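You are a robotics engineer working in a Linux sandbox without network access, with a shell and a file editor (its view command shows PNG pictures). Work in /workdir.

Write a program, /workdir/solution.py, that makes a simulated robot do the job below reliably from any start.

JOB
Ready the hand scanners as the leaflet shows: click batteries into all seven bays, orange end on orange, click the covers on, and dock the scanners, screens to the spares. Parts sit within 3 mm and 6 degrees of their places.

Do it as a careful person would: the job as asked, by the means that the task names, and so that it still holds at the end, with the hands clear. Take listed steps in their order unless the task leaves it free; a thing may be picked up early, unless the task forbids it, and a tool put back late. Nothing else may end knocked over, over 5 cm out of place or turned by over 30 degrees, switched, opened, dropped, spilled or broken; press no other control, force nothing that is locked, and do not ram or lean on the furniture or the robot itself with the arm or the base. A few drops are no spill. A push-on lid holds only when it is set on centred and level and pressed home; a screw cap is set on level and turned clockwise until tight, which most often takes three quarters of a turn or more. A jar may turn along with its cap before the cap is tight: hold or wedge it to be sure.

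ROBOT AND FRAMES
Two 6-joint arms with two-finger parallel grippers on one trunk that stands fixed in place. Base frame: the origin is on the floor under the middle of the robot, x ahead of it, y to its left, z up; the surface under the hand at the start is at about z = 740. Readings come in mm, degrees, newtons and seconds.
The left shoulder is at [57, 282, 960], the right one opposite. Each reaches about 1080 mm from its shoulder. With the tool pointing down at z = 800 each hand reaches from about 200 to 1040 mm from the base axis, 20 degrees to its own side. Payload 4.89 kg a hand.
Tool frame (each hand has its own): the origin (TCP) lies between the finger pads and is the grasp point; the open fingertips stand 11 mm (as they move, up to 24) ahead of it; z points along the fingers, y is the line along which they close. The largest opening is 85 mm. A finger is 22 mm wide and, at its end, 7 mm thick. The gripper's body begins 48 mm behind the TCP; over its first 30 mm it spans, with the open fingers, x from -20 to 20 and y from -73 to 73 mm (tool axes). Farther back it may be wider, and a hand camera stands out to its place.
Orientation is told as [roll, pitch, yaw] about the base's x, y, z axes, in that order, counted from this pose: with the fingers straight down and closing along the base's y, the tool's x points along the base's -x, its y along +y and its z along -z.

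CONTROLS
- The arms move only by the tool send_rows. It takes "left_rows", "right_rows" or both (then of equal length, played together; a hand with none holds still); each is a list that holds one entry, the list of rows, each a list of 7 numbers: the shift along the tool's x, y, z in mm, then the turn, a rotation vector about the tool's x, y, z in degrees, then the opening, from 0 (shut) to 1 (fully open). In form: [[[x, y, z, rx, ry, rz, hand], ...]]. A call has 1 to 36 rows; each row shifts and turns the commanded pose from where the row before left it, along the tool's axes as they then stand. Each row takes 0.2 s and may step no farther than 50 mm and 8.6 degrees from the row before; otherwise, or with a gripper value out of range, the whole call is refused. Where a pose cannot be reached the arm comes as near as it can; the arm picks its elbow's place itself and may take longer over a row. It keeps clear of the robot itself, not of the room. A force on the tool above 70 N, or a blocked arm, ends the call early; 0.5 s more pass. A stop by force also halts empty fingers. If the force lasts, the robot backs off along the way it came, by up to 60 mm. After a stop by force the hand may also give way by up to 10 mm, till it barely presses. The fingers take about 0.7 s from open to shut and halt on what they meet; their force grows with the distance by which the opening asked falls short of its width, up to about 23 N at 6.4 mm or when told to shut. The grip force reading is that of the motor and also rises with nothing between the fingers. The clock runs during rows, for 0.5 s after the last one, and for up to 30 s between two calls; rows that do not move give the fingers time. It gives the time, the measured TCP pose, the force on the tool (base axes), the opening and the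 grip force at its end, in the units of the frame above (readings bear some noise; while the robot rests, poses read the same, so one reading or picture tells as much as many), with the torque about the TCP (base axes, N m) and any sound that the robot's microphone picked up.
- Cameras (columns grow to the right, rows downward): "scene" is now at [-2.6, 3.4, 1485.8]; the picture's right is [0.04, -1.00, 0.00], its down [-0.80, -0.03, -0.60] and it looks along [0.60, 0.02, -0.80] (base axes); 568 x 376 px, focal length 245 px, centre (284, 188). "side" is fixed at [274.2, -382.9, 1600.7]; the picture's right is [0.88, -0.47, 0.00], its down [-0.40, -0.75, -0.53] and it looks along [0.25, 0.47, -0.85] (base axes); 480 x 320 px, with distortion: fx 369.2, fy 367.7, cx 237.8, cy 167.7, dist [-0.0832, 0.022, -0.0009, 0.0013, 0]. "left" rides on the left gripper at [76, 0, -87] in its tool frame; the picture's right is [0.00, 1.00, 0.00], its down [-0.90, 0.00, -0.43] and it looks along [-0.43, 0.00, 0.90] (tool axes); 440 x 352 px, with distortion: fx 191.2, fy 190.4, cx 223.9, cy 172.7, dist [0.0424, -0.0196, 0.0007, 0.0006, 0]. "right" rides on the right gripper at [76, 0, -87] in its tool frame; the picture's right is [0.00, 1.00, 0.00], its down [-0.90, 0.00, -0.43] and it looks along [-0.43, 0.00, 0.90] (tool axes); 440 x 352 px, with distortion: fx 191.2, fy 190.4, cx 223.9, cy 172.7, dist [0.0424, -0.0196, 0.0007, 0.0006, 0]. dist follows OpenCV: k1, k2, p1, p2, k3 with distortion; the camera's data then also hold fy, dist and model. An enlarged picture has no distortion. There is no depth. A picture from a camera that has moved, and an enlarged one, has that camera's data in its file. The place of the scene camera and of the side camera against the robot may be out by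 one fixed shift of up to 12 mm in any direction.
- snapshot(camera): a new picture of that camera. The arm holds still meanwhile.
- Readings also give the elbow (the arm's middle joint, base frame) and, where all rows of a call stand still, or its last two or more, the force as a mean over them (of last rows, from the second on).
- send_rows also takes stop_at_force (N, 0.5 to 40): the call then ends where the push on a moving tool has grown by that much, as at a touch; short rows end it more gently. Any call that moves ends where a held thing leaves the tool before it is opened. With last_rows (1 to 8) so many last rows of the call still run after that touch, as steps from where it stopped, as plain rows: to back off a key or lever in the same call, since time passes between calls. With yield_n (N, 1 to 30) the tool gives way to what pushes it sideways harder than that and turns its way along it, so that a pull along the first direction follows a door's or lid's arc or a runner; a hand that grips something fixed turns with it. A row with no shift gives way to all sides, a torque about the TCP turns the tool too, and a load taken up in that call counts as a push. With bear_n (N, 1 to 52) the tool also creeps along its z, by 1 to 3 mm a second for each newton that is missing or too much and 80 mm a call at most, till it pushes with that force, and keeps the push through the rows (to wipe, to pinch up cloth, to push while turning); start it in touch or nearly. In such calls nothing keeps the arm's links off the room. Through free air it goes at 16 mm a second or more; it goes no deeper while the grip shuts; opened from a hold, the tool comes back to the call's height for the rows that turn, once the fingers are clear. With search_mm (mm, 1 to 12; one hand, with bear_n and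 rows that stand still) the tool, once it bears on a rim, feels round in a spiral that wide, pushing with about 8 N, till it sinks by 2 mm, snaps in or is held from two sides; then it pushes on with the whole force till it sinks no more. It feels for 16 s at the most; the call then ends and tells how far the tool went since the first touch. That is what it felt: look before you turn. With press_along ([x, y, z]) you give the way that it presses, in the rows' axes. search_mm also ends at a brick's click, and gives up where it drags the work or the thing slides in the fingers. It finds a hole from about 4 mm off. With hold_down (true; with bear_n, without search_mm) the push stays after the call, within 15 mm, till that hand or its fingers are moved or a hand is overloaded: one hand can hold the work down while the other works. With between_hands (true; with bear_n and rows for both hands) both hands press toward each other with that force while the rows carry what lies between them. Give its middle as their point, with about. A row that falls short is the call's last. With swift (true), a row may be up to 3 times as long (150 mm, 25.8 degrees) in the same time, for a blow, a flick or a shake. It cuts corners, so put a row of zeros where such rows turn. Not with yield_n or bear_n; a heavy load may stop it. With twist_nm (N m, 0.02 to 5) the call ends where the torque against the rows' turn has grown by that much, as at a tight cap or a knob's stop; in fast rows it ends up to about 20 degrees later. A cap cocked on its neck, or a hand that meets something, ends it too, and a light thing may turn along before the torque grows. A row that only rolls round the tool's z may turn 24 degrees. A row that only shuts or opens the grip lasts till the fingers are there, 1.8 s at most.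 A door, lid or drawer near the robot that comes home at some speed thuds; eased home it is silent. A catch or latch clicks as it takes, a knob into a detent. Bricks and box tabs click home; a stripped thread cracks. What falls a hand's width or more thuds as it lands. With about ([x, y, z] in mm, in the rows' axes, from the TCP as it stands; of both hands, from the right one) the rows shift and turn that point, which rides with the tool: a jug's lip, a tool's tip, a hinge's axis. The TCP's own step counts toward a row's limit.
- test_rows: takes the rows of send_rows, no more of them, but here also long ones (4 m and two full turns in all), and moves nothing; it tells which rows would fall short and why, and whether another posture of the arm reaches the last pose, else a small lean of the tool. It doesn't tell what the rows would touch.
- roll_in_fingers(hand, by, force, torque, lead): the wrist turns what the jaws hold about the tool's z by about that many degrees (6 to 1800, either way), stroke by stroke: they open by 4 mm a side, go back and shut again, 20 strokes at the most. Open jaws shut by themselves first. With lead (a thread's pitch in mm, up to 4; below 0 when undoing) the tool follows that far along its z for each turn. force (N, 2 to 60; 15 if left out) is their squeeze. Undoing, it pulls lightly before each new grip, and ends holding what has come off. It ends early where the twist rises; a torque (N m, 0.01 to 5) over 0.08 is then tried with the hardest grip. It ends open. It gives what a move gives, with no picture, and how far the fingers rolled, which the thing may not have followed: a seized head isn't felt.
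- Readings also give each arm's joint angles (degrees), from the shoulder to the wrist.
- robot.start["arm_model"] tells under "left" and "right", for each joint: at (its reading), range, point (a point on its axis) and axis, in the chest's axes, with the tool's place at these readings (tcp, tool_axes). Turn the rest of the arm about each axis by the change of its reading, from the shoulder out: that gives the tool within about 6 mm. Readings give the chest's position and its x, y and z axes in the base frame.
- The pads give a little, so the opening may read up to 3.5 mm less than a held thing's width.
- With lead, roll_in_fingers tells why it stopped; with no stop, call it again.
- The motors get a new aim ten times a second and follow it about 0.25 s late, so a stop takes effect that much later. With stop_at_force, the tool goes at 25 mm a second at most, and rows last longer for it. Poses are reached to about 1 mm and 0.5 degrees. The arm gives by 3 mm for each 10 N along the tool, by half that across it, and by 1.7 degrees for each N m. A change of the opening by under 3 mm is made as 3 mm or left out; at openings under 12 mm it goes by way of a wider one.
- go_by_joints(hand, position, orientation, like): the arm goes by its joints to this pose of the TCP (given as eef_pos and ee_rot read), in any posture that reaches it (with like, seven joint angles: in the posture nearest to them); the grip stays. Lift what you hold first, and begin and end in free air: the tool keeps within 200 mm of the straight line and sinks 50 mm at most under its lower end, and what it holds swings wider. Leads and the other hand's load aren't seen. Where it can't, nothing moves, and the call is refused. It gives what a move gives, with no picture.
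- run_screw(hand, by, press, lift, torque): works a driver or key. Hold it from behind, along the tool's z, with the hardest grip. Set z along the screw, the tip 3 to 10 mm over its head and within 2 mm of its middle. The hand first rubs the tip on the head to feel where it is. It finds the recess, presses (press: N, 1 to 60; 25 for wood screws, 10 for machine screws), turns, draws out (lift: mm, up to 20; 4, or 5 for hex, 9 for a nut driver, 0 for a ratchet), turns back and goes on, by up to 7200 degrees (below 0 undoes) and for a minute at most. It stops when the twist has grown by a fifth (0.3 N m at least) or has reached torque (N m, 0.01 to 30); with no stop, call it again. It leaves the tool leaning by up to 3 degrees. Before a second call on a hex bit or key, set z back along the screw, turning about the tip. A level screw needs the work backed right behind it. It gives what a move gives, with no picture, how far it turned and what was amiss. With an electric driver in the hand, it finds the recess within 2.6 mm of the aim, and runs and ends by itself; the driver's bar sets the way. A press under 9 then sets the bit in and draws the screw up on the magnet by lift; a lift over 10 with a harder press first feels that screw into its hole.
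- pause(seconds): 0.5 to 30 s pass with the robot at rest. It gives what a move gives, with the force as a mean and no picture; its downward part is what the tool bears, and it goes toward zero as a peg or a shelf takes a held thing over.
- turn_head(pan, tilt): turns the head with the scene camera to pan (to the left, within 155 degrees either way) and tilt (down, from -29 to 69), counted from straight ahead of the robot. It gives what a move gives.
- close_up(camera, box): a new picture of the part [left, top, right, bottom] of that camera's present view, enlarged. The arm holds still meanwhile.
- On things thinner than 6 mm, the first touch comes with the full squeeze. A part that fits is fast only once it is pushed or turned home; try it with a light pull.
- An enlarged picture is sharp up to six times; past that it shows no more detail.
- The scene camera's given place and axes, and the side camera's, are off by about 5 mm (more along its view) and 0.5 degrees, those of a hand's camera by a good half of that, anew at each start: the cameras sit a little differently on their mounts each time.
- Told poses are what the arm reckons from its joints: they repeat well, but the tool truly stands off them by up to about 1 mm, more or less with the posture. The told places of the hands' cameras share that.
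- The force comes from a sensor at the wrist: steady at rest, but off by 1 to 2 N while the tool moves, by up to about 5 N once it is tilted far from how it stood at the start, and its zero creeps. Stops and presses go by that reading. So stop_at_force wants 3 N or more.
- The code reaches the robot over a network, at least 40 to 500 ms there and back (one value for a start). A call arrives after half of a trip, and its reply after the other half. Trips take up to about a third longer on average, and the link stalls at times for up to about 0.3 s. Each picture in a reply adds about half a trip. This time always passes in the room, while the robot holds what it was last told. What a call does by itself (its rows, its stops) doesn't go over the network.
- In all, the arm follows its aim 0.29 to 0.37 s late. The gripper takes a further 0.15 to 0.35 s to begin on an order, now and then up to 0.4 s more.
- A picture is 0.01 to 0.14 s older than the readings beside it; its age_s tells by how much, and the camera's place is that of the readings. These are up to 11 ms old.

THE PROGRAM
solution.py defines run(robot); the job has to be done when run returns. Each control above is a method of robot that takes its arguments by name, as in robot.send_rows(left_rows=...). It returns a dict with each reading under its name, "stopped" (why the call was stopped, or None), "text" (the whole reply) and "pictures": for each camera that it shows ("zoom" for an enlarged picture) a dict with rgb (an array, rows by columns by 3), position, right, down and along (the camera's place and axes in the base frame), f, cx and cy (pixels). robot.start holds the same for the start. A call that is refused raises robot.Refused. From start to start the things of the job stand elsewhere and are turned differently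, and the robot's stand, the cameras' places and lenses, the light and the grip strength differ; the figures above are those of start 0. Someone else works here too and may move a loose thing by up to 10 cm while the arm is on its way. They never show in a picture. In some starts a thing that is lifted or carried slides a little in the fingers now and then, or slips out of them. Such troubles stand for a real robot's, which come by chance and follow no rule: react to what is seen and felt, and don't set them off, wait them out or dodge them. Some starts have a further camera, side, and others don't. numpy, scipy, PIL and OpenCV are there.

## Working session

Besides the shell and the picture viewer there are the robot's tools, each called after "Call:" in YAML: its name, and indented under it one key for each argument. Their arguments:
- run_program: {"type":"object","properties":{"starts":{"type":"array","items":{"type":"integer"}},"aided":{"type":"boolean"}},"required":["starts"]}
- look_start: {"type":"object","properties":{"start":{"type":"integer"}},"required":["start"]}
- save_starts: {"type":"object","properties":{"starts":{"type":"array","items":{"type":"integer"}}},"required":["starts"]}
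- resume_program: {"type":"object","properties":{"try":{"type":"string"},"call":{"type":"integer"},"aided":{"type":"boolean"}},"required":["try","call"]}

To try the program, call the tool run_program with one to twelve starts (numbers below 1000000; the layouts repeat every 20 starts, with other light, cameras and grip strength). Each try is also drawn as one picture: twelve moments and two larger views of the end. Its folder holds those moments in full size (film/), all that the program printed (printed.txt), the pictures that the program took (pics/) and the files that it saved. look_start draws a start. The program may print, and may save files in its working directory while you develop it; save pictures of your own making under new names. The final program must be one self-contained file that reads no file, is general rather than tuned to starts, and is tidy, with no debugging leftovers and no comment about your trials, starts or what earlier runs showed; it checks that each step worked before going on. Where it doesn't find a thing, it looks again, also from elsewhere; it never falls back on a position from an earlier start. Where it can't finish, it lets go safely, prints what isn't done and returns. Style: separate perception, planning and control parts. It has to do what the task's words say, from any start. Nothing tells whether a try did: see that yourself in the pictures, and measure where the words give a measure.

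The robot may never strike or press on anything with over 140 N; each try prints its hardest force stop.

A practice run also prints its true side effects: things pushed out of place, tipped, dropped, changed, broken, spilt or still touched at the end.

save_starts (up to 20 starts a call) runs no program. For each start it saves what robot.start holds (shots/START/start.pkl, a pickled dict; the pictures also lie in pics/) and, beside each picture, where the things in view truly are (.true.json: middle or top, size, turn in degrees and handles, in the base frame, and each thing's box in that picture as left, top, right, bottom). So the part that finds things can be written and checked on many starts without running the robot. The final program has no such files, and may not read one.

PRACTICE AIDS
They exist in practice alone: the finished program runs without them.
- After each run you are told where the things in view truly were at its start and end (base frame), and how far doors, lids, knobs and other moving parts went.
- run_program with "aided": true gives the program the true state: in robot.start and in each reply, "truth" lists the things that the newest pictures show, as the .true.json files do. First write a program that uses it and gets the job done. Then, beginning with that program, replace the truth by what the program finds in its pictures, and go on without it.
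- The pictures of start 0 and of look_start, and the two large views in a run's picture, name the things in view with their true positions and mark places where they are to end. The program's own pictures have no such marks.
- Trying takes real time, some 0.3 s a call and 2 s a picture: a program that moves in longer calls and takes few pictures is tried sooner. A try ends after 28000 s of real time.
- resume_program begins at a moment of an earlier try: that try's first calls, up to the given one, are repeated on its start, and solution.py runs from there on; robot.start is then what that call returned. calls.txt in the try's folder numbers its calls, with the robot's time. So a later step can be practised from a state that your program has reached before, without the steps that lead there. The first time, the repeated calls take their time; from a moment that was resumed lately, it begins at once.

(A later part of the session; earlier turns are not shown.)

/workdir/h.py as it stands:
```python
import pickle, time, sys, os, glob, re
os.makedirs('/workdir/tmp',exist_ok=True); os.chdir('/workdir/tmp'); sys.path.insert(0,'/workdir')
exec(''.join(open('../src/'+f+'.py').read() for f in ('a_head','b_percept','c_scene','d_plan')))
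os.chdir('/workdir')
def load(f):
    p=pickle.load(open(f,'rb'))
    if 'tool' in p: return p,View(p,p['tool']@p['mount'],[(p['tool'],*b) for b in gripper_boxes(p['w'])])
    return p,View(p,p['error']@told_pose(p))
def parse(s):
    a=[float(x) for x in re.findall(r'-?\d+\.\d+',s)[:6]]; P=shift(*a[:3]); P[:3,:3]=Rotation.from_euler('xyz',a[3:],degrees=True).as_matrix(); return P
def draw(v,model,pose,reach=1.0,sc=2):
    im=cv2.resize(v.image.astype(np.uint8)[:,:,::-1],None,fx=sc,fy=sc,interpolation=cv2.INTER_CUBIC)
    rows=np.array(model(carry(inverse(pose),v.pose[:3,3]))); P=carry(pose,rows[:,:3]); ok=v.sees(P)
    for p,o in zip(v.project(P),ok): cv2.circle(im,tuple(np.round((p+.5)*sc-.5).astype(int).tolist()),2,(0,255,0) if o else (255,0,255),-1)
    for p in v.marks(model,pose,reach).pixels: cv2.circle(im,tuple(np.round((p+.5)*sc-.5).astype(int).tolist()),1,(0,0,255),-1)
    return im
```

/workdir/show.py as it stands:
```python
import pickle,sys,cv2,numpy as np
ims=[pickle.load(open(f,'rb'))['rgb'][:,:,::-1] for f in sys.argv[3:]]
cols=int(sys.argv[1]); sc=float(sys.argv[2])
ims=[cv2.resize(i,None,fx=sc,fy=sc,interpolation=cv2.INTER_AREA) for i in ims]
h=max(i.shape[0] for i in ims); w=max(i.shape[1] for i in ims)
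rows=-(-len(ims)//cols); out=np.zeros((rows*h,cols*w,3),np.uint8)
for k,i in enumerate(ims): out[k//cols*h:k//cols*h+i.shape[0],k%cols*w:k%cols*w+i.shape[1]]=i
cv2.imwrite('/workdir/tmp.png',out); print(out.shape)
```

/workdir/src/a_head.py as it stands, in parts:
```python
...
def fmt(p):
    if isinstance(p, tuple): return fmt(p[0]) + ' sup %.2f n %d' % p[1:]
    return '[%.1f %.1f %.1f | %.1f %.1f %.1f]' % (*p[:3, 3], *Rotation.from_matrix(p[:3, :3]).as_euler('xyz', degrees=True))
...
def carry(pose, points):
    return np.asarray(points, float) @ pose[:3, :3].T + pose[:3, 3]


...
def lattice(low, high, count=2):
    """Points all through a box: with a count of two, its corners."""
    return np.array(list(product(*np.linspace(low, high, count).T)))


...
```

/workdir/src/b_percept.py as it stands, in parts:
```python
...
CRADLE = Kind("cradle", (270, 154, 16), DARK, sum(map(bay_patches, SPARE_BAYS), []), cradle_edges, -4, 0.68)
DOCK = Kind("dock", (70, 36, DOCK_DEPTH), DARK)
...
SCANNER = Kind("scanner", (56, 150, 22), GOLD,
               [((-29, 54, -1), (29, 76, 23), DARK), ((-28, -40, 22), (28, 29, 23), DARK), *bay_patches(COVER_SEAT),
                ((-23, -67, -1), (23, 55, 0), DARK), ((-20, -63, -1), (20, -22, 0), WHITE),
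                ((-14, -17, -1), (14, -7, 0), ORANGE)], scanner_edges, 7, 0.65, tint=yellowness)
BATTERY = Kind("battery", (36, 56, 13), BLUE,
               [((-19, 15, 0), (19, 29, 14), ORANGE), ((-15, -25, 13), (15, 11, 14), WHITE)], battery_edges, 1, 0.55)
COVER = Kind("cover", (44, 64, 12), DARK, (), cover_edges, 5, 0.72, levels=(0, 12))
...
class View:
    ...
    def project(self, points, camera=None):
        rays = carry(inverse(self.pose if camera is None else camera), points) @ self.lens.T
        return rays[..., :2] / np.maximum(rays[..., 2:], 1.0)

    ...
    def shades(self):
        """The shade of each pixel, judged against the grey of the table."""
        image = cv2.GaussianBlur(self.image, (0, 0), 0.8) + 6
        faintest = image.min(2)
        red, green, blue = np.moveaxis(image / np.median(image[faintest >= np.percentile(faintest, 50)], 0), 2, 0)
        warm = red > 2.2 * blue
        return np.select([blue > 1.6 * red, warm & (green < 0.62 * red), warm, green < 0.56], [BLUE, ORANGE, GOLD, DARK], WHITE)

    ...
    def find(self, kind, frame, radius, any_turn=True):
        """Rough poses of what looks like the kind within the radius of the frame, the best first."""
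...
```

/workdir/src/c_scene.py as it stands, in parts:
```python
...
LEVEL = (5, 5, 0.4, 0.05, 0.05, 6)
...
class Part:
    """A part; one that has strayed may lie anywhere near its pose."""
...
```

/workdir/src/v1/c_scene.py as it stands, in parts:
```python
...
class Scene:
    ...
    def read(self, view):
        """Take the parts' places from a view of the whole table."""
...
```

```bash
cd /workdir; grep -n "PICK cover" runs/015_start24/log.txt | head; awk '/PICK cover/{f=1} f' runs/015_start24/log.txt | grep -v like | cut -c1-230 | head -90
```

```text
223:PICK cover [430.9 -60.8 740.0 | 0.0 0.0 -92.4] 33 [('left', '[0.0 0.0 26.0 | 180.0 0.0 -90.0]')]
244:PICK cover [657.8 219.8 740.0 | 0.0 -0.0 -11.9] 40 [('left', '[0.0 0.0 26.0 | -180.0 0.0 90.0]')]
265:PICK cover [658.3 219.6 750.2 | -179.8 -0.1 167.8] 439 [('left', '[0.0 0.0 -14.0 | 0.0 0.0 90.0]'), ('right', '[0.0 0.0 22.0 | 180.0 0.0 -0.0]')]
349:PICK cover [657.7 220.6 751.0 | -180.0 0.1 -134.4] 439 [('left', '[0.0 0.0 -14.0 | 0.0 0.0 90.0]'), ('right', '[0.0 0.0 22.0 | 180.0 0.0 -0.0]')]
425:PICK cover [657.1 221.2 750.0 | 179.9 0.4 -43.4] 439 [('left', '[0.0 0.0 -14.0 | 0.0 0.0 90.0]'), ('right', '[0.0 0.0 22.0 | 180.0 0.0 -0.0]')]
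505:PICK cover [658.1 220.5 750.1 | -179.9 -0.0 -91.9] 439 [('left', '[0.0 0.0 -14.0 | 0.0 0.0 90.0]'), ('right', '[0.0 0.0 22.0 | 180.0 0.0 -0.0]')]
588:PICK cover [659.7 221.3 749.6 | 179.9 0.0 -89.2] 439 [('left', '[0.0 0.0 -14.0 | 0.0 0.0 90.0]'), ('right', '[0.0 0.0 22.0 | 180.0 0.0 -0.0]')]
669:PICK cover [657.3 220.2 750.7 | -180.0 0.1 -90.3] 439 [('left', '[0.0 0.0 -14.0 | 0.0 0.0 90.0]'), ('right', '[0.0 0.0 22.0 | 180.0 0.0 -0.0]')]
748:PICK cover [658.0 221.8 749.9 | 179.9 -0.1 -42.7] 439 [('left', '[0.0 0.0 -14.0 | 0.0 0.0 90.0]'), ('right', '[0.0 0.0 22.0 | 180.0 0.0 -0.0]')]
PICK cover [430.9 -60.8 740.0 | 0.0 0.0 -92.4] 33 [('left', '[0.0 0.0 26.0 | 180.0 0.0 -90.0]')]
136 t289 l 14  [449.3, -61.2, 831.6] [-0.3, -0.2, -2.5] F [0.2, 0.4, 0.2] w 50.0 0.1 
   sight cover [435.4 -60.5 739.6 | -0.0 -0.0 -91.9] sup 1.00 n 48 was [430.9 -60.8 740.0 | 0.0 0.0 -92.4]
138 t291 l 3  [435.7, -60.1, 809.2] [0.2, -0.2, -2.0] F [-0.3, -0.2, 0.4] w 50.0 0.0 
139 t294 l 10 {'stop_at_force': 5} [435.6, -61.6, 766.5] [0.1, 0.3, -1.5] F [-0.4, 0.0, 0.4] w 50.0 0.1 
140 t296 l 1  [435.6, -61.5, 766.5] [0.1, 0.3, -1.5] F [0.0, -0.1, 0.6] w 44.5 35.2 
141 t298 l 4  [435.6, -61.1, 786.4] [0.1, 0.3, -1.5] F [-0.4, -0.2, -0.2] w 44.5 34.9 
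PLACE [519.6 59.1 761.4 | -0.0 0.0 -88.5]
142 t300 l 8  [565.8, 60.4, 813.0] [0.0, -0.2, 1.4] F [-0.4, 0.1, -0.2] w 44.5 34.6 
   held [-0.4 -0.0 27.5 | 179.7 0.0 -90.0] sup 0.78 n 29 moved [-0.5, -0.0, 1.4, 0.0, 0.3, -0.0]
   host 1 [519.9 59.2 758.1 | 0.0 -0.0 -88.9] sup 1.00 n 44 was [519.6 59.1 758.5 | 0.0 0.0 -88.5]
144 t303 l 6  [519.1, 59.1, 802.6] [-0.1, -0.1, 1.0] F [0.1, 0.0, 0.2] w 44.5 34.1 
   lined [0.15, -0.4, 13.5, -0.25, -0.14, -0.04]
145 t305 l 7 {'stop_at_force': 5} [519.4, 59.1, 789.9] [-0.1, -0.1, 1.0] F [-0.1, -0.2, 0.8] w 44.5 34.6 
   touch [0.16, -0.1, 0.8, -0.25, -0.14, -0.04]
146 t308 l 12 {'bear_n': 21} [519.5, 58.9, 788.7] [0.0, -0.1, 0.9] F [-4.6, 3.1, 20.0] w 44.5 35.0 ['heard: snap']
   pressed [0.31, -0.0, -0.4, -0.25, -0.04, -0.14]
147 t310 l 1  [519.5, 58.9, 788.7] [0.0, -0.1, 1.0] F [0.1, 0.6, 0.1] w 52.5 0.0 
148 t312 l 5  [519.4, 58.9, 825.2] [0.0, -0.1, 1.0] F [0.0, 0.1, -0.2] w 52.5 0.0 
PICK cover [657.8 219.8 740.0 | 0.0 -0.0 -11.9] 40 [('left', '[0.0 0.0 26.0 | -180.0 0.0 90.0]')]
149 t317 l 17  [653.9, 202.7, 829.8] [0.2, -0.1, -102.0] F [0.0, 0.0, 0.1] w 49.5 0.0 
   sight cover [660.2 224.5 740.1 | -0.0 0.0 -14.6] sup 0.29 n 14 was [657.8 219.8 740.0 | 0.0 -0.0 -11.9]
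TROUBLE the cover is not where it was seen
151 t318 l 1  [653.9, 202.7, 829.9] [0.2, -0.1, -101.9] F [0.0, 0.0, 0.2] w 57.5 0.0 
152 t320 l 5  [653.8, 202.7, 875.3] [0.2, -0.1, -101.9] F [0.0, 0.3, -0.3] w 57.5 0.0 
153 t324 l 16  [401.4, 640.4, 1020.9] [-0.1, 0.0, 0.1] F [0.4, -0.4, 0.0] w 57.5 0.1 
SEARCH cover [652. 218. 752.]
161 t334 l 15  [705.9, 337.6, 942.6] [0.2, 0.3, -0.4] F [-0.5, 0.2, 0.2] w 85.2 0.1 
163 t337 l 8  [581.5, 218.0, 945.3] [0.0, -0.1, 0.1] F [0.1, 0.2, 0.0] w 85.2 0.0 
165 t340 l 8  [707.1, 98.3, 945.5] [0.0, -0.1, 0.1] F [0.3, 0.2, 0.2] w 85.2 0.1 
      bred [658.3 219.7 750.1 | -179.8 -0.1 168.2] 565 0.94
      bred [658.3 219.6 750.2 | -179.8 -0.1 167.8] 565 0.94
      bred [658.1 219.5 749.4 | -179.9 -0.1 168.3] 564 0.94
   recognised cover [658.3 219.6 750.2 | -179.8 -0.1 167.8] [658.3 219.6 744.2] 0.94 0
PICK cover [658.3 219.6 750.2 | -179.8 -0.1 167.8] 439 [('left', '[0.0 0.0 -14.0 | 0.0 0.0 90.0]'), ('right', '[0.0 0.0 22.0 | 180.0 0.0 -0.0]')]
167 t360 l 17  [654.8, 201.5, 828.5] [-0.4, -0.4, -102.3] F [0.3, 0.2, 0.2] w 50.5 0.0 
168 t361 l 3  [658.2, 220.2, 807.9] [0.0, 0.2, -102.3] F [0.0, 0.0, 0.5] w 50.5 0.0 
169 t364 l 10 {'stop_at_force': 5} [658.4, 219.3, 763.7] [0.0, -0.3, -102.3] F [-0.3, 0.2, 0.3] w 50.5 0.2 
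170 t366 l 1  [658.4, 219.3, 763.8] [0.0, -0.3, -102.3] F [-0.1, 0.1, 0.2] w 44.5 34.4 
171 t368 l 4  [658.1, 219.4, 783.8] [0.0, -0.3, -102.3] F [-0.1, 0.1, -0.2] w 44.5 34.2 
OFFER [547.5 -134.1 909.0 | 135.4 -75.9 -19.6]
172 t374 l 24  [542.4, -122.0, 911.3] [-80.1, 9.7, 26.8] F [0.8, -1.5, -0.9] w 44.5 34.6 
173 t378 r 18  [594.9, -233.8, 890.2] [-134.2, 76.1, 161.6] F [3.2, 0.1, 2.4] w 82.0 0.0 
   held [8.8 -0.1 1.4 | -1.1 0.1 -89.9] sup 0.47 n 18 moved [8.6, -0.1, -12.6, 0.1, 1.1, 0.1]
175 t380 r 4  [575.6, -194.1, 897.7] [-136.4, 76.0, 159.5] F [3.4, 0.7, 1.8] w 82.0 0.0 
176 t382 r 3  [576.5, -192.4, 897.5] [-134.4, 76.2, 161.9] F [3.3, 0.5, 2.3] w 82.0 0.0 
177 t385 r 10 {'stop_at_force': 5} [557.3, -154.3, 904.9] [-135.0, 76.4, 161.0] F [3.0, -0.4, 2.1] w 82.0 0.0 
178 t387 r 1  [558.2, -154.6, 904.8] [-134.9, 76.4, 161.1] F [5.0, 0.4, 2.1] w 64.5 34.7 
179 t389 l 1  [542.3, -121.9, 911.2] [-80.1, 9.7, 26.7] F [0.6, -1.7, -0.7] w 62.5 0.1 
180 t391 l 7  [513.1, -59.6, 923.6] [-80.1, 9.7, 26.7] F [0.7, -2.0, -0.9] w 62.5 0.0 
181 t396 l 21  [397.7, 638.9, 1022.2] [0.1, 0.2, 0.2] F [-0.3, 0.1, 0.3] w 62.5 0.1 
PLACE [496.0 153.6 762.0 | 0.0 0.0 -90.7]
182 t402 r 26  [496.3, 200.1, 810.6] [-0.2, 0.1, 89.2] F [-0.5, -0.7, -0.1] w 64.5 35.0 
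   held [0.9 0.2 25.3 | 179.3 4.2 -0.3] sup 0.86 n 30 moved [-0.7, -0.1, 3.4, -0.7, 4.2, -0.3]
   host 1 [498.1 151.4 758.3 | 0.0 -0.0 -90.4] sup 0.96 n 92 was [496.0 153.6 758.5 | 0.0 0.0 -90.7]
184 t405 r 6  [498.6, 149.9, 800.3] [-0.6, -4.3, 89.2] F [0.5, -1.0, -0.6] w 64.5 34.5 
185 t406 r 3  [497.5, 151.1, 800.3] [-0.6, -4.3, 89.3] F [0.0, -1.1, -0.9] w 64.5 34.3 
186 t408 r 3  [497.5, 150.0, 800.1] [-0.6, -4.3, 89.8] F [0.0, -0.5, -0.7] w 64.5 34.6 
187 t409 r 3  [498.2, 151.1, 800.3] [-1.1, -4.3, 89.3] F [-0.3, -0.9, -0.9] w 64.5 34.9 
188 t411 r 3  [498.1, 150.0, 800.0] [-0.6, -3.8, 89.2] F [-0.7, -0.7, -0.2] w 64.5 35.1 
189 t412 r 3  [498.2, 149.9, 800.0] [-0.6, -4.3, 89.8] F [-0.4, -0.7, 0.2] w 64.5 34.7 
   lined [0.44, 0.24, 12.88, -0.15, 0.14, 0.41]
190 t414 r 7 {'stop_at_force': 5} [498.4, 150.1, 797.1] [-0.5, -4.3, 89.7] F [0.5, -0.3, 1.1] w 64.5 34.8 
   touch [0.24, 0.4, 9.98, -0.25, 0.14, 0.32]
191 t417 r 12 {'bear_n': 21} [498.6, 151.2, 794.6] [-0.6, -4.5, 89.8] F [-0.7, -1.3, 19.9] w 64.5 35.3 
   pressed [-0.95, 0.63, 7.48, -0.15, 0.34, 0.41]
192 t420 r 12 {'bear_n': 27} [499.3, 151.8, 794.3] [-0.8, -4.7, 89.8] F [-2.1, -2.6, 26.2] w 64.5 34.9 
   pressed [-1.65, 1.42, 7.19, 0.05, 0.54, 0.4]
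193 t422 r 6  [498.3, 150.3, 805.2] [-0.8, -4.2, 89.8] F [-0.1, -0.8, -0.8] w 64.5 34.2 
194 t424 r 5  [497.7, 196.0, 816.2] [-0.8, -4.2, 89.3] F [0.1, -0.5, -0.6] w 64.5 34.4 
   held [1.6 0.4 24.0 | 178.5 8.2 -0.8] sup 0.86 n 30 moved [-1.0, -0.1, -1.2, -0.7, 4.0, -0.4]
   host 1 [497.9 151.6 758.3 | 0.0 -0.0 -90.4] sup 0.96 n 92 was [498.1 151.4 758.5 | 0.0 0.0 -90.4]
196 t427 r 6  [498.8, 150.0, 799.5] [-1.3, -8.3, 89.0] F [0.1, -0.3, 0.1] w 64.5 33.8 
197 t428 r 3  [496.8, 149.8, 798.4] [-1.3, -8.3, 89.0] F [0.3, -1.4, -0.1] w 64.5 34.5 
198 t430 r 3  [496.8, 149.8, 798.3] [-1.3, -8.3, 89.0] F [-0.1, -1.0, 0.3] w 64.5 34.4 
199 t431 r 3  [497.9, 149.7, 799.2] [-1.3, -7.7, 89.0] F [0.0, -0.7, -0.4] w 64.5 34.0 
   lined [0.27, 0.23, 13.4, -0.12, -0.48, -0.02]
200 t433 r 7 {'stop_at_force': 5} [497.8, 149.8, 795.8] [-1.3, -7.7, 89.0] F [1.0, 0.0, 0.5] w 64.5 34.7 
   touch [0.17, 0.12, 10.0, -0.12, -0.48, -0.02]
201 t436 r 12 {'bear_n': 21} [498.6, 150.5, 794.0] [-1.1, -8.2, 89.0] F [-2.7, -2.2, 22.1] w 64.5 35.5 
   pressed [-0.75, 0.84, 8.22, -0.31, 0.03, 0.01]
202 t439 r 12 {'bear_n': 27} [499.0, 151.2, 793.3] [-1.6, -8.5, 89.1] F [-1.5, -0.9, 25.5] w 64.5 35.2 
   pressed [-1.57, 1.44, 7.53, 0.19, 0.32, 0.04]
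203 t441 r 6  [498.1, 149.7, 804.5] [-1.6, -8.0, 89.1] F [0.2, -0.7, -0.2] w 64.5 35.2 
204 t443 r 4  [498.2, 195.2, 818.8] [-1.6, -8.0, 89.1] F [0.2, -1.1, -0.3] w 64.5 34.9 
   held [1.8 0.2 22.1 | 178.5 9.0 -0.2] sup 0.79 n 27 moved [-0.2, -0.2, -1.8, -0.0, 0.8, 0.6]
   host 1 [498.0 151.6 758.4 | 0.0 -0.0 -90.3] sup 0.98 n 94 was [497.9 151.6 758.5 | 0.0 0.0 -90.4]
206 t446 r 7  [497.7, 150.0, 797.2] [-1.3, -8.9, 89.5] F [0.2, -0.6, 0.3] w 64.5 35.0 
   lined [-0.05, 0.06, 13.13, -0.23, -0.07, -0.15]
207 t447 r 7 {'stop_at_force': 5} [497.5, 150.3, 793.5] [-1.4, -8.9, 89.5] F [0.2, -0.7, 1.8] w 64.5 34.5 
```

```bash
cd /workdir; ls runs/015_start24/*.pkl | sed 's/.*\///' | tr '\n' ' ' | cut -c1-1500; python3 show.py 3 0.6 runs/015_start24/{150_left,162_left,164_left,166_left,174_left,183_right}.pkl
```

```text
009_survey.pkl 011_left.pkl 013_left.pkl 015_left.pkl 017_left.pkl 020_right.pkl 022_right.pkl 024_right.pkl 026_right.pkl 028_right.pkl 035_right.pkl 047_right.pkl 053_right.pkl 060_right.pkl 066_right.pkl 079_left.pkl 085_left.pkl 092_left.pkl 098_left.pkl 110_left.pkl 117_left.pkl 124_left.pkl 130_left.pkl 137_left.pkl 143_left.pkl 150_left.pkl 160_survey.pkl 162_left.pkl 164_left.pkl 166_left.pkl 166_search.pkl 174_left.pkl 183_right.pkl 195_right.pkl 205_right.pkl 222_survey.pkl 224_left.pkl 226_left.pkl 228_left.pkl 228_search.pkl 236_left.pkl 244_right.pkl 251_right.pkl 258_right.pkl 276_survey.pkl 278_left.pkl 280_left.pkl 282_left.pkl 282_search.pkl 290_left.pkl 298_right.pkl 308_right.pkl 315_right.pkl 334_survey.pkl 336_left.pkl 338_left.pkl 340_left.pkl 340_search.pkl 348_left.pkl 356_right.pkl 367_right.pkl 375_right.pkl 395_survey.pkl 397_left.pkl 399_left.pkl 401_left.pkl 401_search.pkl 409_left.pkl 418_right.pkl 425_right.pkl 437_right.pkl 454_survey.pkl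 456_left.pkl 458_left.pkl 460_left.pkl 460_search.pkl 468_left.pkl 476_right.pkl 486_right.pkl 494_right.pkl 511_survey.pkl 513_left.pkl 515_left.pkl 517_left.pkl 517_search.pkl 525_left.pkl 533_right.pkl 540_right.pkl 547_right.pkl 
(422, 792, 3)
```

View /workdir/tmp.png

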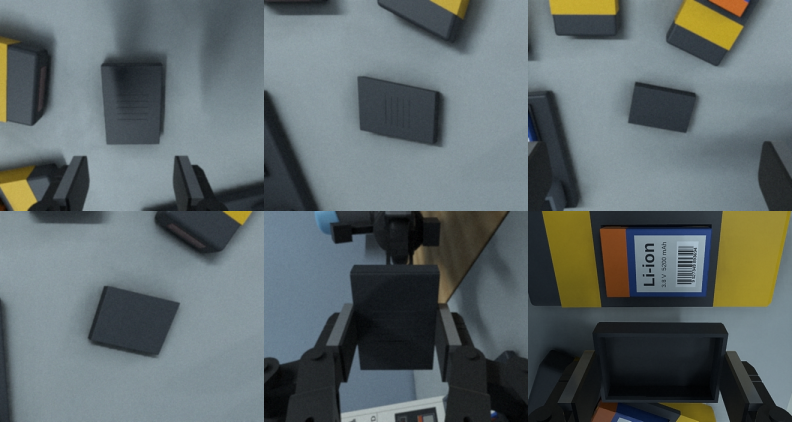

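```bash
cd /workdir; grep -n "sight cover" runs/015_start25/log.txt | head -3; cat > t1.py <<'E'
exec(open('h.py').read())
ims=[]
for f,g in (('runs/015_start24/150_left.pkl','[657.8 219.8 740.0 | 0.0 -0.0 -11.9]'),):
    p,v=load(f); guess=parse(g)
    for r in v.find(COVER,guess,25,any_turn=False):
        fit=v.fit(cover_edges,r,LEVEL,(3,2,1,0.7)); print(fmt(r),fmt(fit))
        ims+= [draw(v,cover_edges,r,3,2),draw(v,cover_edges,fit.pose,1,2)]
cv2.imwrite('tmp.png',np.hstack(ims)[100:560])
E
python3 t1.py
```

```text
214:   sight cover [773.1 141.1 740.3 | 0.0 -0.0 79.7] sup 1.00 n 48 was [773.4 142.2 740.0 | 0.0 -0.0 79.4]
236:   sight cover [661.5 145.0 740.3 | 0.0 -0.0 65.6] sup 0.69 n 33 was [659.2 147.0 740.0 | 0.0 0.0 65.3]
[661.0 225.3 740.0 | 0.0 0.0 -11.9] [660.0 223.9 740.1 | 0.0 0.0 -14.4] sup 0.38 n 18
```

View /workdir/tmp.png

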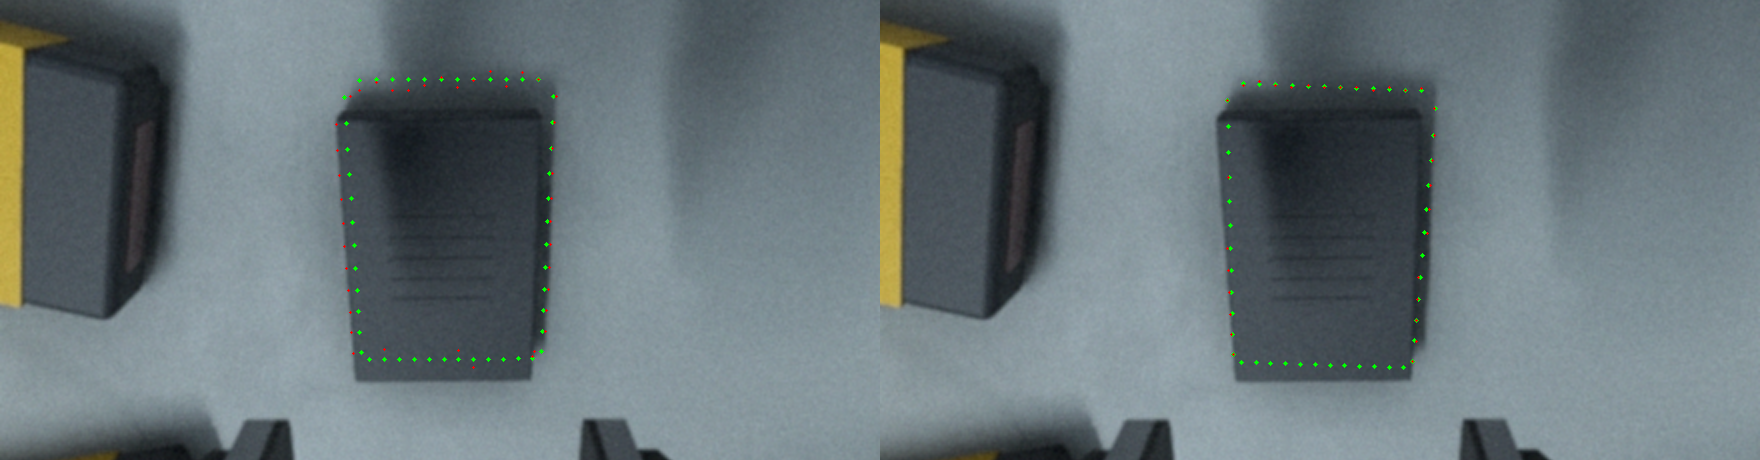

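```bash
cd /workdir; ls runs/015_start25/*search.pkl; python3 show.py 6 0.6 runs/015_start24/{224,226,228,278,280,282,336,338,340,397,399,401}_left.pkl
```

```text
runs/015_start25/153_search.pkl
runs/015_start25/216_search.pkl
runs/015_start25/279_search.pkl
runs/015_start25/333_search.pkl
runs/015_start25/367_search.pkl
runs/015_start25/389_search.pkl
runs/015_start25/449_search.pkl
(422, 1584, 3)
```

View /workdir/tmp.png

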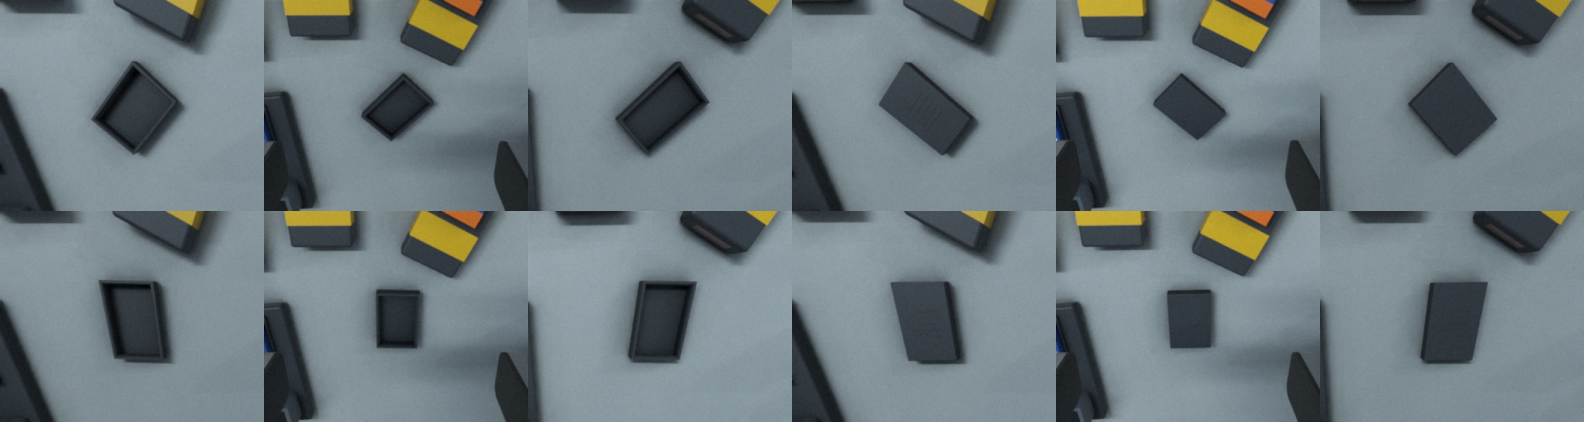

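```bash
cd /workdir; sed -n 349,424p runs/015_start24/log.txt | grep -v like | cut -c1-200; python3 show.py 3 0.8 runs/015_start24/{236_left,244_right,251_right}.pkl
```

```text
PICK cover [657.7 220.6 751.0 | -180.0 0.1 -134.4] 439 [('left', '[0.0 0.0 -14.0 | 0.0 0.0 90.0]'), ('right', '[0.0 0.0 22.0 | 180.0 0.0 -0.0]')]
229 t505 l 10  [671.0, 208.1, 828.9] [-0.1, -0.2, -44.3] F [0.3, 0.1, 0.7] w 50.5 0.1 
230 t506 l 3  [658.1, 220.8, 808.9] [0.3, 0.1, -44.8] F [-0.1, 0.0, 0.2] w 50.5 0.1 
231 t509 l 10 {'stop_at_force': 5} [657.6, 220.8, 765.1] [0.3, 0.1, -44.3] F [0.1, 0.4, 0.3] w 50.5 0.0 
232 t511 l 1  [657.6, 220.0, 765.1] [0.0, -0.1, -44.3] F [0.0, 0.3, 0.5] w 44.5 34.6 
233 t513 l 4  [657.7, 220.1, 785.1] [0.1, -0.1, -44.3] F [0.0, 0.3, -0.3] w 44.5 34.3 
OFFER [547.5 -134.1 909.0 | 135.4 -75.9 -19.6]
234 t518 l 18  [540.3, -120.9, 911.3] [-80.0, 10.0, 26.6] F [0.9, -1.6, -0.9] w 44.5 35.2 
235 t522 r 18  [592.8, -234.4, 889.9] [-135.0, 75.8, 160.8] F [3.0, 0.1, 3.3] w 82.5 0.0 
   held [8.2 -0.1 -0.4 | 8.2 0.3 -89.6] sup 0.65 n 20 moved [10.2, 0.0, -14.3, 0.3, -8.2, 0.4]
237 t524 r 4  [568.6, -177.7, 900.7] [-142.1, 76.4, 161.9] F [3.5, -0.2, 2.5] w 82.5 0.2 
238 t527 r 10 {'stop_at_force': 5} [545.7, -142.1, 908.5] [-145.0, 76.7, 159.1] F [3.2, 0.0, 2.5] w 82.5 0.0 
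239 t530 r 1  [547.7, -142.0, 908.3] [-144.0, 76.8, 159.5] F [10.2, 1.5, 2.8] w 65.2 34.5 
240 t532 l 1  [537.5, -122.0, 912.4] [-80.1, 9.9, 26.1] F [0.9, -2.1, -1.0] w 62.5 0.0 
241 t534 l 7  [511.9, -58.8, 923.3] [-80.1, 9.9, 26.6] F [1.1, -1.9, -0.6] w 62.5 0.0 
242 t540 l 21  [399.5, 639.7, 1023.2] [0.3, 0.0, -0.1] F [-0.1, 0.1, -0.1] w 62.5 0.0 
PLACE [496.1 153.7 762.0 | 0.0 -0.0 -90.7]
243 t545 r 25  [495.0, 199.2, 810.1] [0.1, 0.0, 89.5] F [-0.7, -1.5, 0.0] w 65.2 34.9 
   held [-0.5 -0.0 9.1 | 177.3 -3.4 4.0] sup 0.76 n 16 moved [0.9, -0.9, -12.8, -2.6, -3.4, 3.9]
   host 1 [498.3 151.7 758.3 | 0.0 -0.0 -90.3] sup 0.96 n 92 was [496.1 153.7 758.5 | 0.0 0.0 -90.7]
245 t548 r 7  [497.7, 151.8, 784.0] [-2.2, 3.6, 93.5] F [-0.7, -1.1, 0.2] w 65.2 35.0 
   lined [-0.05, -0.28, 13.13, -0.26, -0.08, -0.05]
246 t550 r 7 {'stop_at_force': 5} [498.2, 152.0, 782.1] [-2.2, 3.5, 93.5] F [0.4, -1.0, 0.8] w 65.2 34.2 
   touch [-0.27, 0.22, 11.23, -0.27, 0.02, -0.05]
247 t553 r 12 {'bear_n': 21} [498.6, 152.2, 781.2] [-1.3, 3.1, 93.8] F [-0.1, -5.8, 19.6] w 65.2 35.3 
   pressed [-0.52, 0.47, 10.32, -1.19, 0.35, 0.2]
248 t556 r 12 {'bear_n': 27} [498.7, 152.2, 780.9] [-1.0, 3.1, 93.8] F [-1.0, -7.2, 25.8] w 65.2 35.2 
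   pressed [-0.52, 0.53, 10.02, -1.49, 0.33, 0.18]
249 t558 r 6  [496.8, 151.7, 793.4] [-2.4, 3.6, 93.7] F [-0.5, -0.9, -0.3] w 65.2 35.0 
250 t560 r 6  [495.7, 198.0, 793.8] [-2.5, 3.5, 93.2] F [-0.3, -0.7, 0.2] w 65.2 34.6 
   held [1.0 1.0 8.5 | 176.7 1.5 3.5] sup 0.56 n 20 moved [0.7, 0.8, -0.7, -1.0, 4.8, -0.5]
   host 1 [497.4 151.6 758.3 | 0.0 0.0 -90.3] sup 0.96 n 90 was [498.3 151.7 758.5 | 0.0 0.0 -90.3]
252 t563 r 6  [497.8, 152.1, 783.5] [-3.2, -1.3, 93.2] F [-0.3, -0.8, -0.1] w 65.2 34.6 
   lined [0.33, -0.06, 13.18, -0.22, -0.02, -0.11]
253 t564 r 7 {'stop_at_force': 5} [497.9, 152.1, 782.3] [-3.2, -1.3, 93.2] F [0.2, -1.7, 0.1] w 65.2 34.3 
   touch [0.33, 0.04, 11.98, -0.22, -0.02, -0.11]
254 t567 r 12 {'bear_n': 21} [498.3, 151.8, 781.6] [-2.5, -1.1, 93.0] F [-2.8, -5.3, 21.0] w 65.2 34.9 
   pressed [0.67, 0.33, 11.29, -0.9, -0.26, -0.29]
255 t571 r 12 {'bear_n': 27} [498.4, 152.0, 781.6] [-2.5, -1.2, 93.2] F [-1.2, -6.1, 26.8] w 65.2 35.2 
   pressed [0.45, 0.44, 11.29, -0.91, -0.16, -0.09]
256 t573 r 6  [497.4, 152.2, 793.7] [-3.5, -1.5, 93.6] F [-0.4, -0.8, 0.1] w 65.2 35.2 
257 t575 r 6  [495.7, 198.2, 797.1] [-3.5, -1.1, 93.1] F [0.2, -1.2, 0.3] w 65.2 34.5 
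   held [0.4 0.7 8.6 | 175.8 -0.9 3.1] sup 0.70 n 21 moved [-0.3, -0.3, 0.1, -0.7, -2.4, -0.4]
   host 1 [497.5 151.8 758.3 | 0.0 -0.0 -89.9] sup 0.90 n 83 was [497.4 151.6 758.5 | 0.0 0.0 -90.3]
259 t577 r 6  [497.1, 152.4, 783.7] [-4.0, 1.2, 93.1] F [-0.2, -1.0, 0.0] w 65.2 34.6 
260 t579 r 3  [497.7, 152.4, 782.8] [-4.0, 1.2, 93.1] F [-0.6, -1.0, 0.1] w 65.2 34.6 
   lined [-0.03, 0.06, 12.43, -0.16, -0.12, 0.0]
261 t580 r 7 {'stop_at_force': 5} [497.9, 152.5, 782.7] [-4.0, 1.2, 93.1] F [0.0, -0.8, 0.4] w 65.2 35.2 
   touch [-0.13, 0.26, 12.33, -0.16, -0.12, 0.0]
262 t584 r 12 {'bear_n': 21} [498.3, 152.4, 782.0] [-3.0, 0.6, 93.4] F [-3.4, -5.0, 20.9] w 65.2 34.6 
   pressed [-0.11, 0.51, 11.63, -1.19, 0.43, 0.29]
263 t587 r 12 {'bear_n': 27} [498.5, 152.4, 781.8] [-2.7, 0.5, 93.5] F [-4.1, -6.4, 26.3] w 65.2 34.7 
   pressed [-0.12, 0.66, 11.43, -1.49, 0.51, 0.38]
264 t589 r 6  [497.2, 152.5, 793.9] [-4.0, 1.0, 93.0] F [0.0, -1.6, -0.4] w 65.2 35.1 
TROUBLE the cover does not go home
265 t592 r 10  [656.9, 220.4, 783.2] [-4.4, 1.0, 138.1] F [-0.5, -1.6, -0.4] w 65.2 34.4 
266 t594 r 11 {'stop_at_force': 5} [657.1, 220.7, 761.1] [-4.3, 1.0, 138.1] F [0.2, -0.5, 0.8] w 65.2 34.5 
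267 t596 r 1  [657.2, 220.7, 761.1] [-4.0, 1.2, 138.1] F [-0.3, -1.3, 0.1] w 73.5 0.1 
268 t598 r 5  [654.7, 218.4, 806.0] [-4.0, 1.2, 138.1] F [-0.3, -1.2, -0.2] w 73.5 0.1 
269 t604 r 28  [398.0, -639.9, 1018.5] [0.1, -0.2, -0.2] F [0.0, -0.6, -0.1] w 73.5 0.0 
SEARCH cover [650. 220. 752.]
277 t614 l 15  [705.3, 339.5, 945.2] [0.1, -0.1, 0.0] F [-0.2, 0.4, 0.3] w 85.2 0.1 
279 t617 l 8  [580.6, 220.4, 945.6] [-0.2, 0.2, 0.0] F [0.3, 0.2, 0.5] w 85.2 0.1 
281 t620 l 7  [705.2, 100.2, 944.7] [0.0, -0.1, 0.1] F [0.0, 0.1, 0.1] w 85.2 0.1 
      bred [657.1 221.1 750.2 | 179.8 -0.1 -43.5] 581 0.94
      bred [657.1 221.2 750.0 | 179.9 0.4 -43.4] 582 0.94
      bred [656.9 221.1 750.3 | 180.0 -0.3 -43.6] 581 0.94
   recognised cover [657.1 221.2 750.0 | 179.9 0.4 -43.4] [657.  221.2 744. ] 0.94 0
(281, 1056, 3)
```

View /workdir/tmp.png

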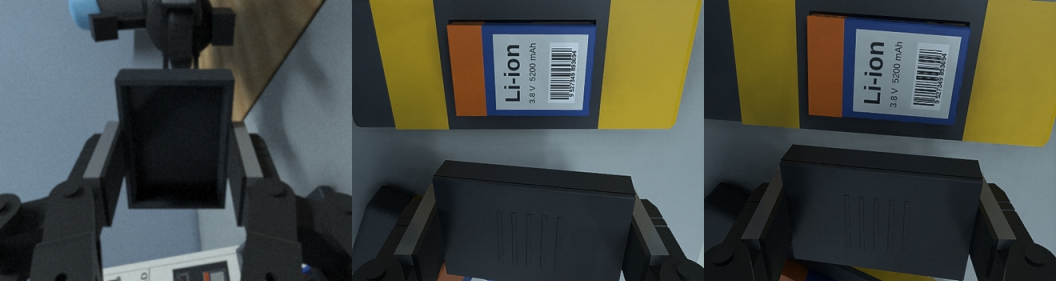

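```bash
cd /workdir; grep -n "TROUBLE\|SEARCH\|recognised" runs/015_start1/log.txt | cut -c1-160; grep -n -B12 -m1 "TROUBLE" runs/015_start1/log.txt | cut -c1-200; ls runs/015_start1/*survey.pkl | head -3; echo; grep -n "TROUBLE\|SEARCH\|recognised\|OFFER" runs/015_start0/log.txt | cut -c1-160
```

```text
193:TROUBLE the battery slipped out of the left hand
211:SEARCH battery [ 554. -121.  752.]
218:   recognised battery [412.9 44.7 785.8 | 114.7 -17.4 36.7] [417.   40.4 783.2] -0.0 0
219:SEARCH battery [ 519. -140.  752.]
226:   recognised battery [378.8 22.3 783.3 | 59.5 -25.9 150.3] [382.9  26.4 786.3] -0.0 0
227:SEARCH battery [609. -85. 760.]
234:   recognised battery [707.8 78.1 800.2 | -97.9 27.7 -179.8] [708.2  71.7 799.4] -0.0 0
235:SEARCH battery [658. 498. 752.]
243:   recognised battery [654.1 479.2 774.1 | 20.1 3.5 89.7] [656.3 479.6 780.2] 0.22 0
244:TROUBLE a battery is not to be found
262:SEARCH battery [ 554. -121.  752.]
269:   recognised battery [439.1 -64.5 770.7 | 63.7 -54.8 150.9] [444.  -60.5 772.4] 0.02 0
270:SEARCH battery [ 519. -140.  752.]
277:   recognised battery [382.8 3.8 770.0 | 63.7 -22.2 146.7] [386.9   8.1 772.6] -0.0 0
278:SEARCH battery [609. -85. 760.]
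285:   recognised battery [714.5 74.8 809.6 | -97.2 30.2 -179.9] [714.9  68.3 808.9] -0.0 0
286:SEARCH battery [658. 498. 752.]
294:   recognised battery [654.5 486.9 773.3 | 18.6 2.5 90.0] [656.6 487.1 779.5] 0.22 0
295:TROUBLE a battery is not to be found
313:SEARCH battery [ 554. -121.  752.]
320:   recognised battery [411.6 15.7 770.3 | -65.7 22.3 -34.7] [415.8  19.9 772.8] -0.0 0
321:SEARCH battery [ 519. -140.  752.]
328:   recognised battery [380.8 7.1 771.5 | 63.2 -23.1 147.2] [384.9  11.4 774.2] -0.0 0
329:SEARCH battery [609. -85. 760.]
336:   recognised battery [511.0 -106.6 772.2 | -4.1 15.8 107.8] [ 510.  -105.   778.4] 0.04 0
337:SEARCH battery [658. 498. 752.]
345:   recognised battery [654.6 482.5 774.7 | 17.6 3.5 89.7] [656.5 482.9 780.9] 0.21 0
346:TROUBLE a battery is not to be found
364:SEARCH battery [ 554. -121.  752.]
371:   recognised battery [448.3 -26.8 784.2 | 41.5 -0.1 33.7] [450.6 -30.4 789.1] 0.02 0
372:SEARCH battery [ 519. -140.  752.]
379:   recognised battery [373.8 1.0 769.8 | 65.1 -23.2 146.5] [377.9   5.3 772.3] -0.0 0
380:SEARCH battery [609. -85. 760.]
387:   recognised battery [510.4 -105.4 775.4 | -3.3 13.8 107.3] [ 509.6 -104.1  781.7] 0.04 0
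388:SEARCH battery [658. 498. 752.]
396:   recognised battery [637.9 472.0 765.1 | 63.5 4.7 90.0] [643.7 472.2 768. ] 0.31 0
397:TROUBLE a battery is not to be found
415:SEARCH battery [ 555. -121.  752.]
422:   recognised battery [450.5 -24.1 771.6 | 33.9 -0.1 32.6] [452.5 -27.1 777. ] 0.02 0
423:SEARCH battery [ 519. -140.  752.]
430:   recognised battery [367.0 2.6 769.6 | 65.8 -24.2 146.6] [371.1   7.  772. ] -0.0 0
431:SEARCH battery [609. -85. 760.]
438:   recognised battery [720.2 91.2 791.6 | 100.4 -28.9 -0.6] [720.7  84.8 790.6] -0.0 0
439:SEARCH battery [658. 498. 752.]
447:   recognised battery [653.9 476.1 772.9 | 21.2 4.7 90.0] [656.2 476.6 779. ] 0.22 0
448:TROUBLE a battery is not to be found
466:SEARCH battery [ 554. -121.  752.]
473:   recognised battery [434.8 -60.2 770.5 | 48.1 -67.1 171.2] [439.5 -56.  772.2] 0.02 0
474:SEARCH battery [ 519. -140.  752.]
481:   recognised battery [360.9 34.3 783.4 | 59.1 -30.0 152.4] [364.9  38.5 786.3] -0.0 0
482:SEARCH battery [609. -85. 760.]
489:   recognised battery [716.1 77.0 795.0 | 97.3 -28.6 -0.3] [716.5  70.6 794.3] -0.0 0
490:SEARCH battery [658. 498. 752.]
498:   recognised battery [654.7 476.8 775.2 | 17.9 4.7 89.9] [656.7 477.3 781.4] 0.22 0
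499:TROUBLE a battery is not to be found
517:SEARCH battery [ 554. -121.  752.]
524:   recognised battery [451.7 -22.4 766.7 | 33.0 -3.6 31.9] [453.3 -25.6 772.2] 0.02 0
525:SEARCH battery [ 519. -140.  752.]
532:   recognised battery [361.6 10.0 774.7 | 64.5 -26.5 148.2] [365.7  14.3 777.2] -0.0 0
533:SEARCH battery [609. -85. 760.]
540:   recognised battery [550.0 -133.1 740.0 | -0.4 2.6 -73.5] [ 550.2 -133.4  746.5] 0.47 0
181-109 t244 l 1  [657.2, 54.0, 784.3] [0.0, 0.3, 10.3] F [0.0, -0.9, 0.1] w 43.9 0.1 
182-110 t246 l 5  [657.3, 54.2, 819.5] [0.0, 0.3, 10.3] F [-0.3, -1.2, -0.4] w 43.9 0.0 
183-PICK battery [463.7 -214.3 740.0 | 0.0 -0.0 -62.2] 35 [('left', '[0.0 0.0 28.5 | 180.0 0.0 -90.0]')]
184-111 t250 l 13  [479.8, -206.1, 832.6] [-0.2, 0.1, 27.6] F [-0.5, -0.7, 0.0] w 40.7 0.0 
185-      like battery 0.87 [466.4 -215.1 740.0 | 0.0 0.0 -62.2]
186-   sight battery [465.9 -215.5 739.9 | -0.0 0.0 -62.3] sup 1.00 n 58 was [463.7 -214.3 740.0 | 0.0 -0.0 -62.2]
187-113 t252 l 3  [465.7, -215.5, 812.3] [0.2, -0.2, 27.6] F [0.0, -1.3, -0.3] w 40.7 0.1 
188-114 t255 l 10 {'stop_at_force': 5} [465.9, -215.6, 768.9] [0.2, -0.2, 28.1] F [-0.2, -1.5, 0.1] w 40.7 0.0 
189-115 t256 l 1  [465.8, -215.4, 768.8] [-0.3, 0.1, 28.1] F [0.0, -1.2, -0.1] w 36.0 33.9 
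190-116 t258 l 4  [465.7, -215.5, 788.3] [-0.3, 0.1, 28.1] F [-0.1, -1.1, -1.3] w 36.0 34.1 
191-PLACE [669.1 -8.8 756.0 | -0.0 -0.0 -79.6]
192-117 t261 l 13  [608.7, -85.3, 807.1] [0.2, 0.4, 17.2] F [0.2, -1.0, -0.2] w 0.0 20.4 ['stopped in row 7 (left hand): the held thing left the tool; the commanded pose is now the measured one']
193:TROUBLE the battery slipped out of the left hand
runs/015_start1/009_survey.pkl
runs/015_start1/127_survey.pkl
runs/015_start1/162_survey.pkl

180:TROUBLE the battery slipped out of the left hand
197:SEARCH battery [ 424. -239.  752.]
204:   recognised battery [421.9 -209.8 739.7 | -0.9 -0.9 176.9] [ 422.  -210.   746.2] 0.61 0
218:TROUBLE the battery slipped out of the left hand
235:SEARCH battery [602.  11. 752.]
242:   recognised battery [594.1 11.4 756.4 | -0.6 -2.3 -94.0] [594.2  11.7 762.9] 0.58 0
364:OFFER [577.2 78.1 826.9 | 42.9 34.4 -31.9]
395:OFFER [455.8 146.1 826.9 | 42.9 34.4 -31.9]
427:OFFER [456.5 146.0 826.9 | 42.9 34.4 -31.9]
```

```bash
cd /workdir; ls runs/015_start1/1[2-6]*.pkl | sed 's/.*\///' | tr '\n' ' '; python3 show.py 3 0.8 runs/015_start1/1{30,32,34}_right.pkl runs/015_start1/1{42,44,46}_right.pkl || true
```

```text
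127_survey.pkl 129_right.pkl 131_right.pkl 133_right.pkl 133_search.pkl 135_right.pkl 137_right.pkl 139_right.pkl 139_search.pkl 141_right.pkl 143_right.pkl 145_right.pkl 145_search.pkl 148_left.pkl 150_left.pkl 152_left.pkl 152_search.pkl 162_survey.pkl 164_right.pkl 166_right.pkl 168_right.pkl 168_search.pkl Traceback (most recent call last):
  File "/workdir/show.py", line 2, in <module>
    ims=[pickle.load(open(f,'rb'))['rgb'][:,:,::-1] for f in sys.argv[3:]]
                     ~~~~^^^^^^^^
FileNotFoundError: [Errno 2] No such file or directory: 'runs/015_start1/130_right.pkl'
```

```bash
cd /workdir; python3 show.py 3 0.8 runs/015_start1/1{29,31,33,41,43,45}_right.pkl
```

```text
(562, 1056, 3)
```

View /workdir/tmp.png

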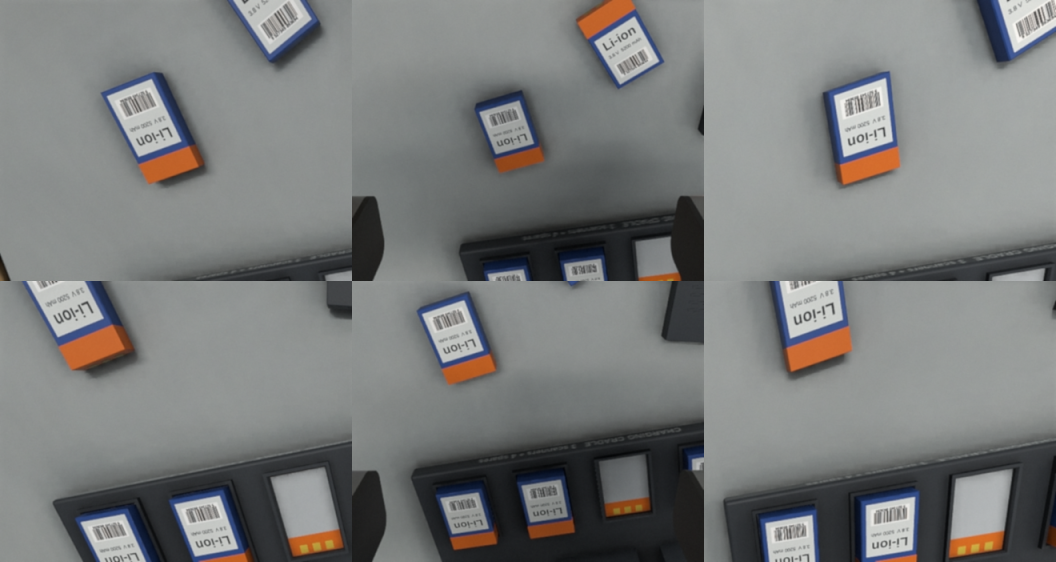

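```bash
cd /workdir; cat > s1.py <<'E'
exec(open('h.py').read())
KINDS={k.name:k for k in (CRADLE,DOCK,SCANNER,BATTERY,COVER)}
def case(f):
    d=os.path.dirname(f); n=int(os.path.basename(f)[:3]); s=pickle.load(open(f,'rb'))
    fs=[g for g in sorted(glob.glob(d+'/*_left.pkl')+glob.glob(d+'/*_right.pkl')) if int(os.path.basename(g)[:3])<=n][-3:]
    return KINDS[s['kind']],[load(g)[1] for g in fs],[Part(KINDS[k],p) for k,p in s['things']],s
def overlay(kind,v,pose,sc=1.5):
    im=cv2.resize(v.image.astype(np.uint8)[:,:,::-1],None,fx=sc,fy=sc,interpolation=cv2.INTER_CUBIC).copy()
    C=lattice(*kind.box); P=(v.project(carry(pose,C))+.5)*sc-.5
    for i in range(8):
        for j in range(i):
            if (C[i]!=C[j]).sum()==1:
                top=C[i][2]>0 and C[j][2]>0; front=C[i][1]>0 and C[j][1]>0
                cv2.line(im,tuple(np.round(P[i]).astype(int).tolist()),tuple(np.round(P[j]).astype(int).tolist()),(0,0,255) if top and front else (0,255,0) if top else (255,255,0),1)
    return im
E
cat > t2.py <<'E'
exec(open('s1.py').read())
rows=[]
for f in ('runs/015_start1/133_search.pkl','runs/015_start0/'+sorted(x for x in os.listdir('runs/015_start0') if 'search' in x)[1]):
    kind,views,things,s=case(f)
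    pal=np.uint8([(200,200,200),(30,30,30),(255,80,0),(0,100,255),(0,220,220)])
    rows.append(np.hstack([pal[v.shades()] for v in views]))
cv2.imwrite('tmp.png',np.vstack(rows))
E
python3 t2.py
```

```text
(no output)
```

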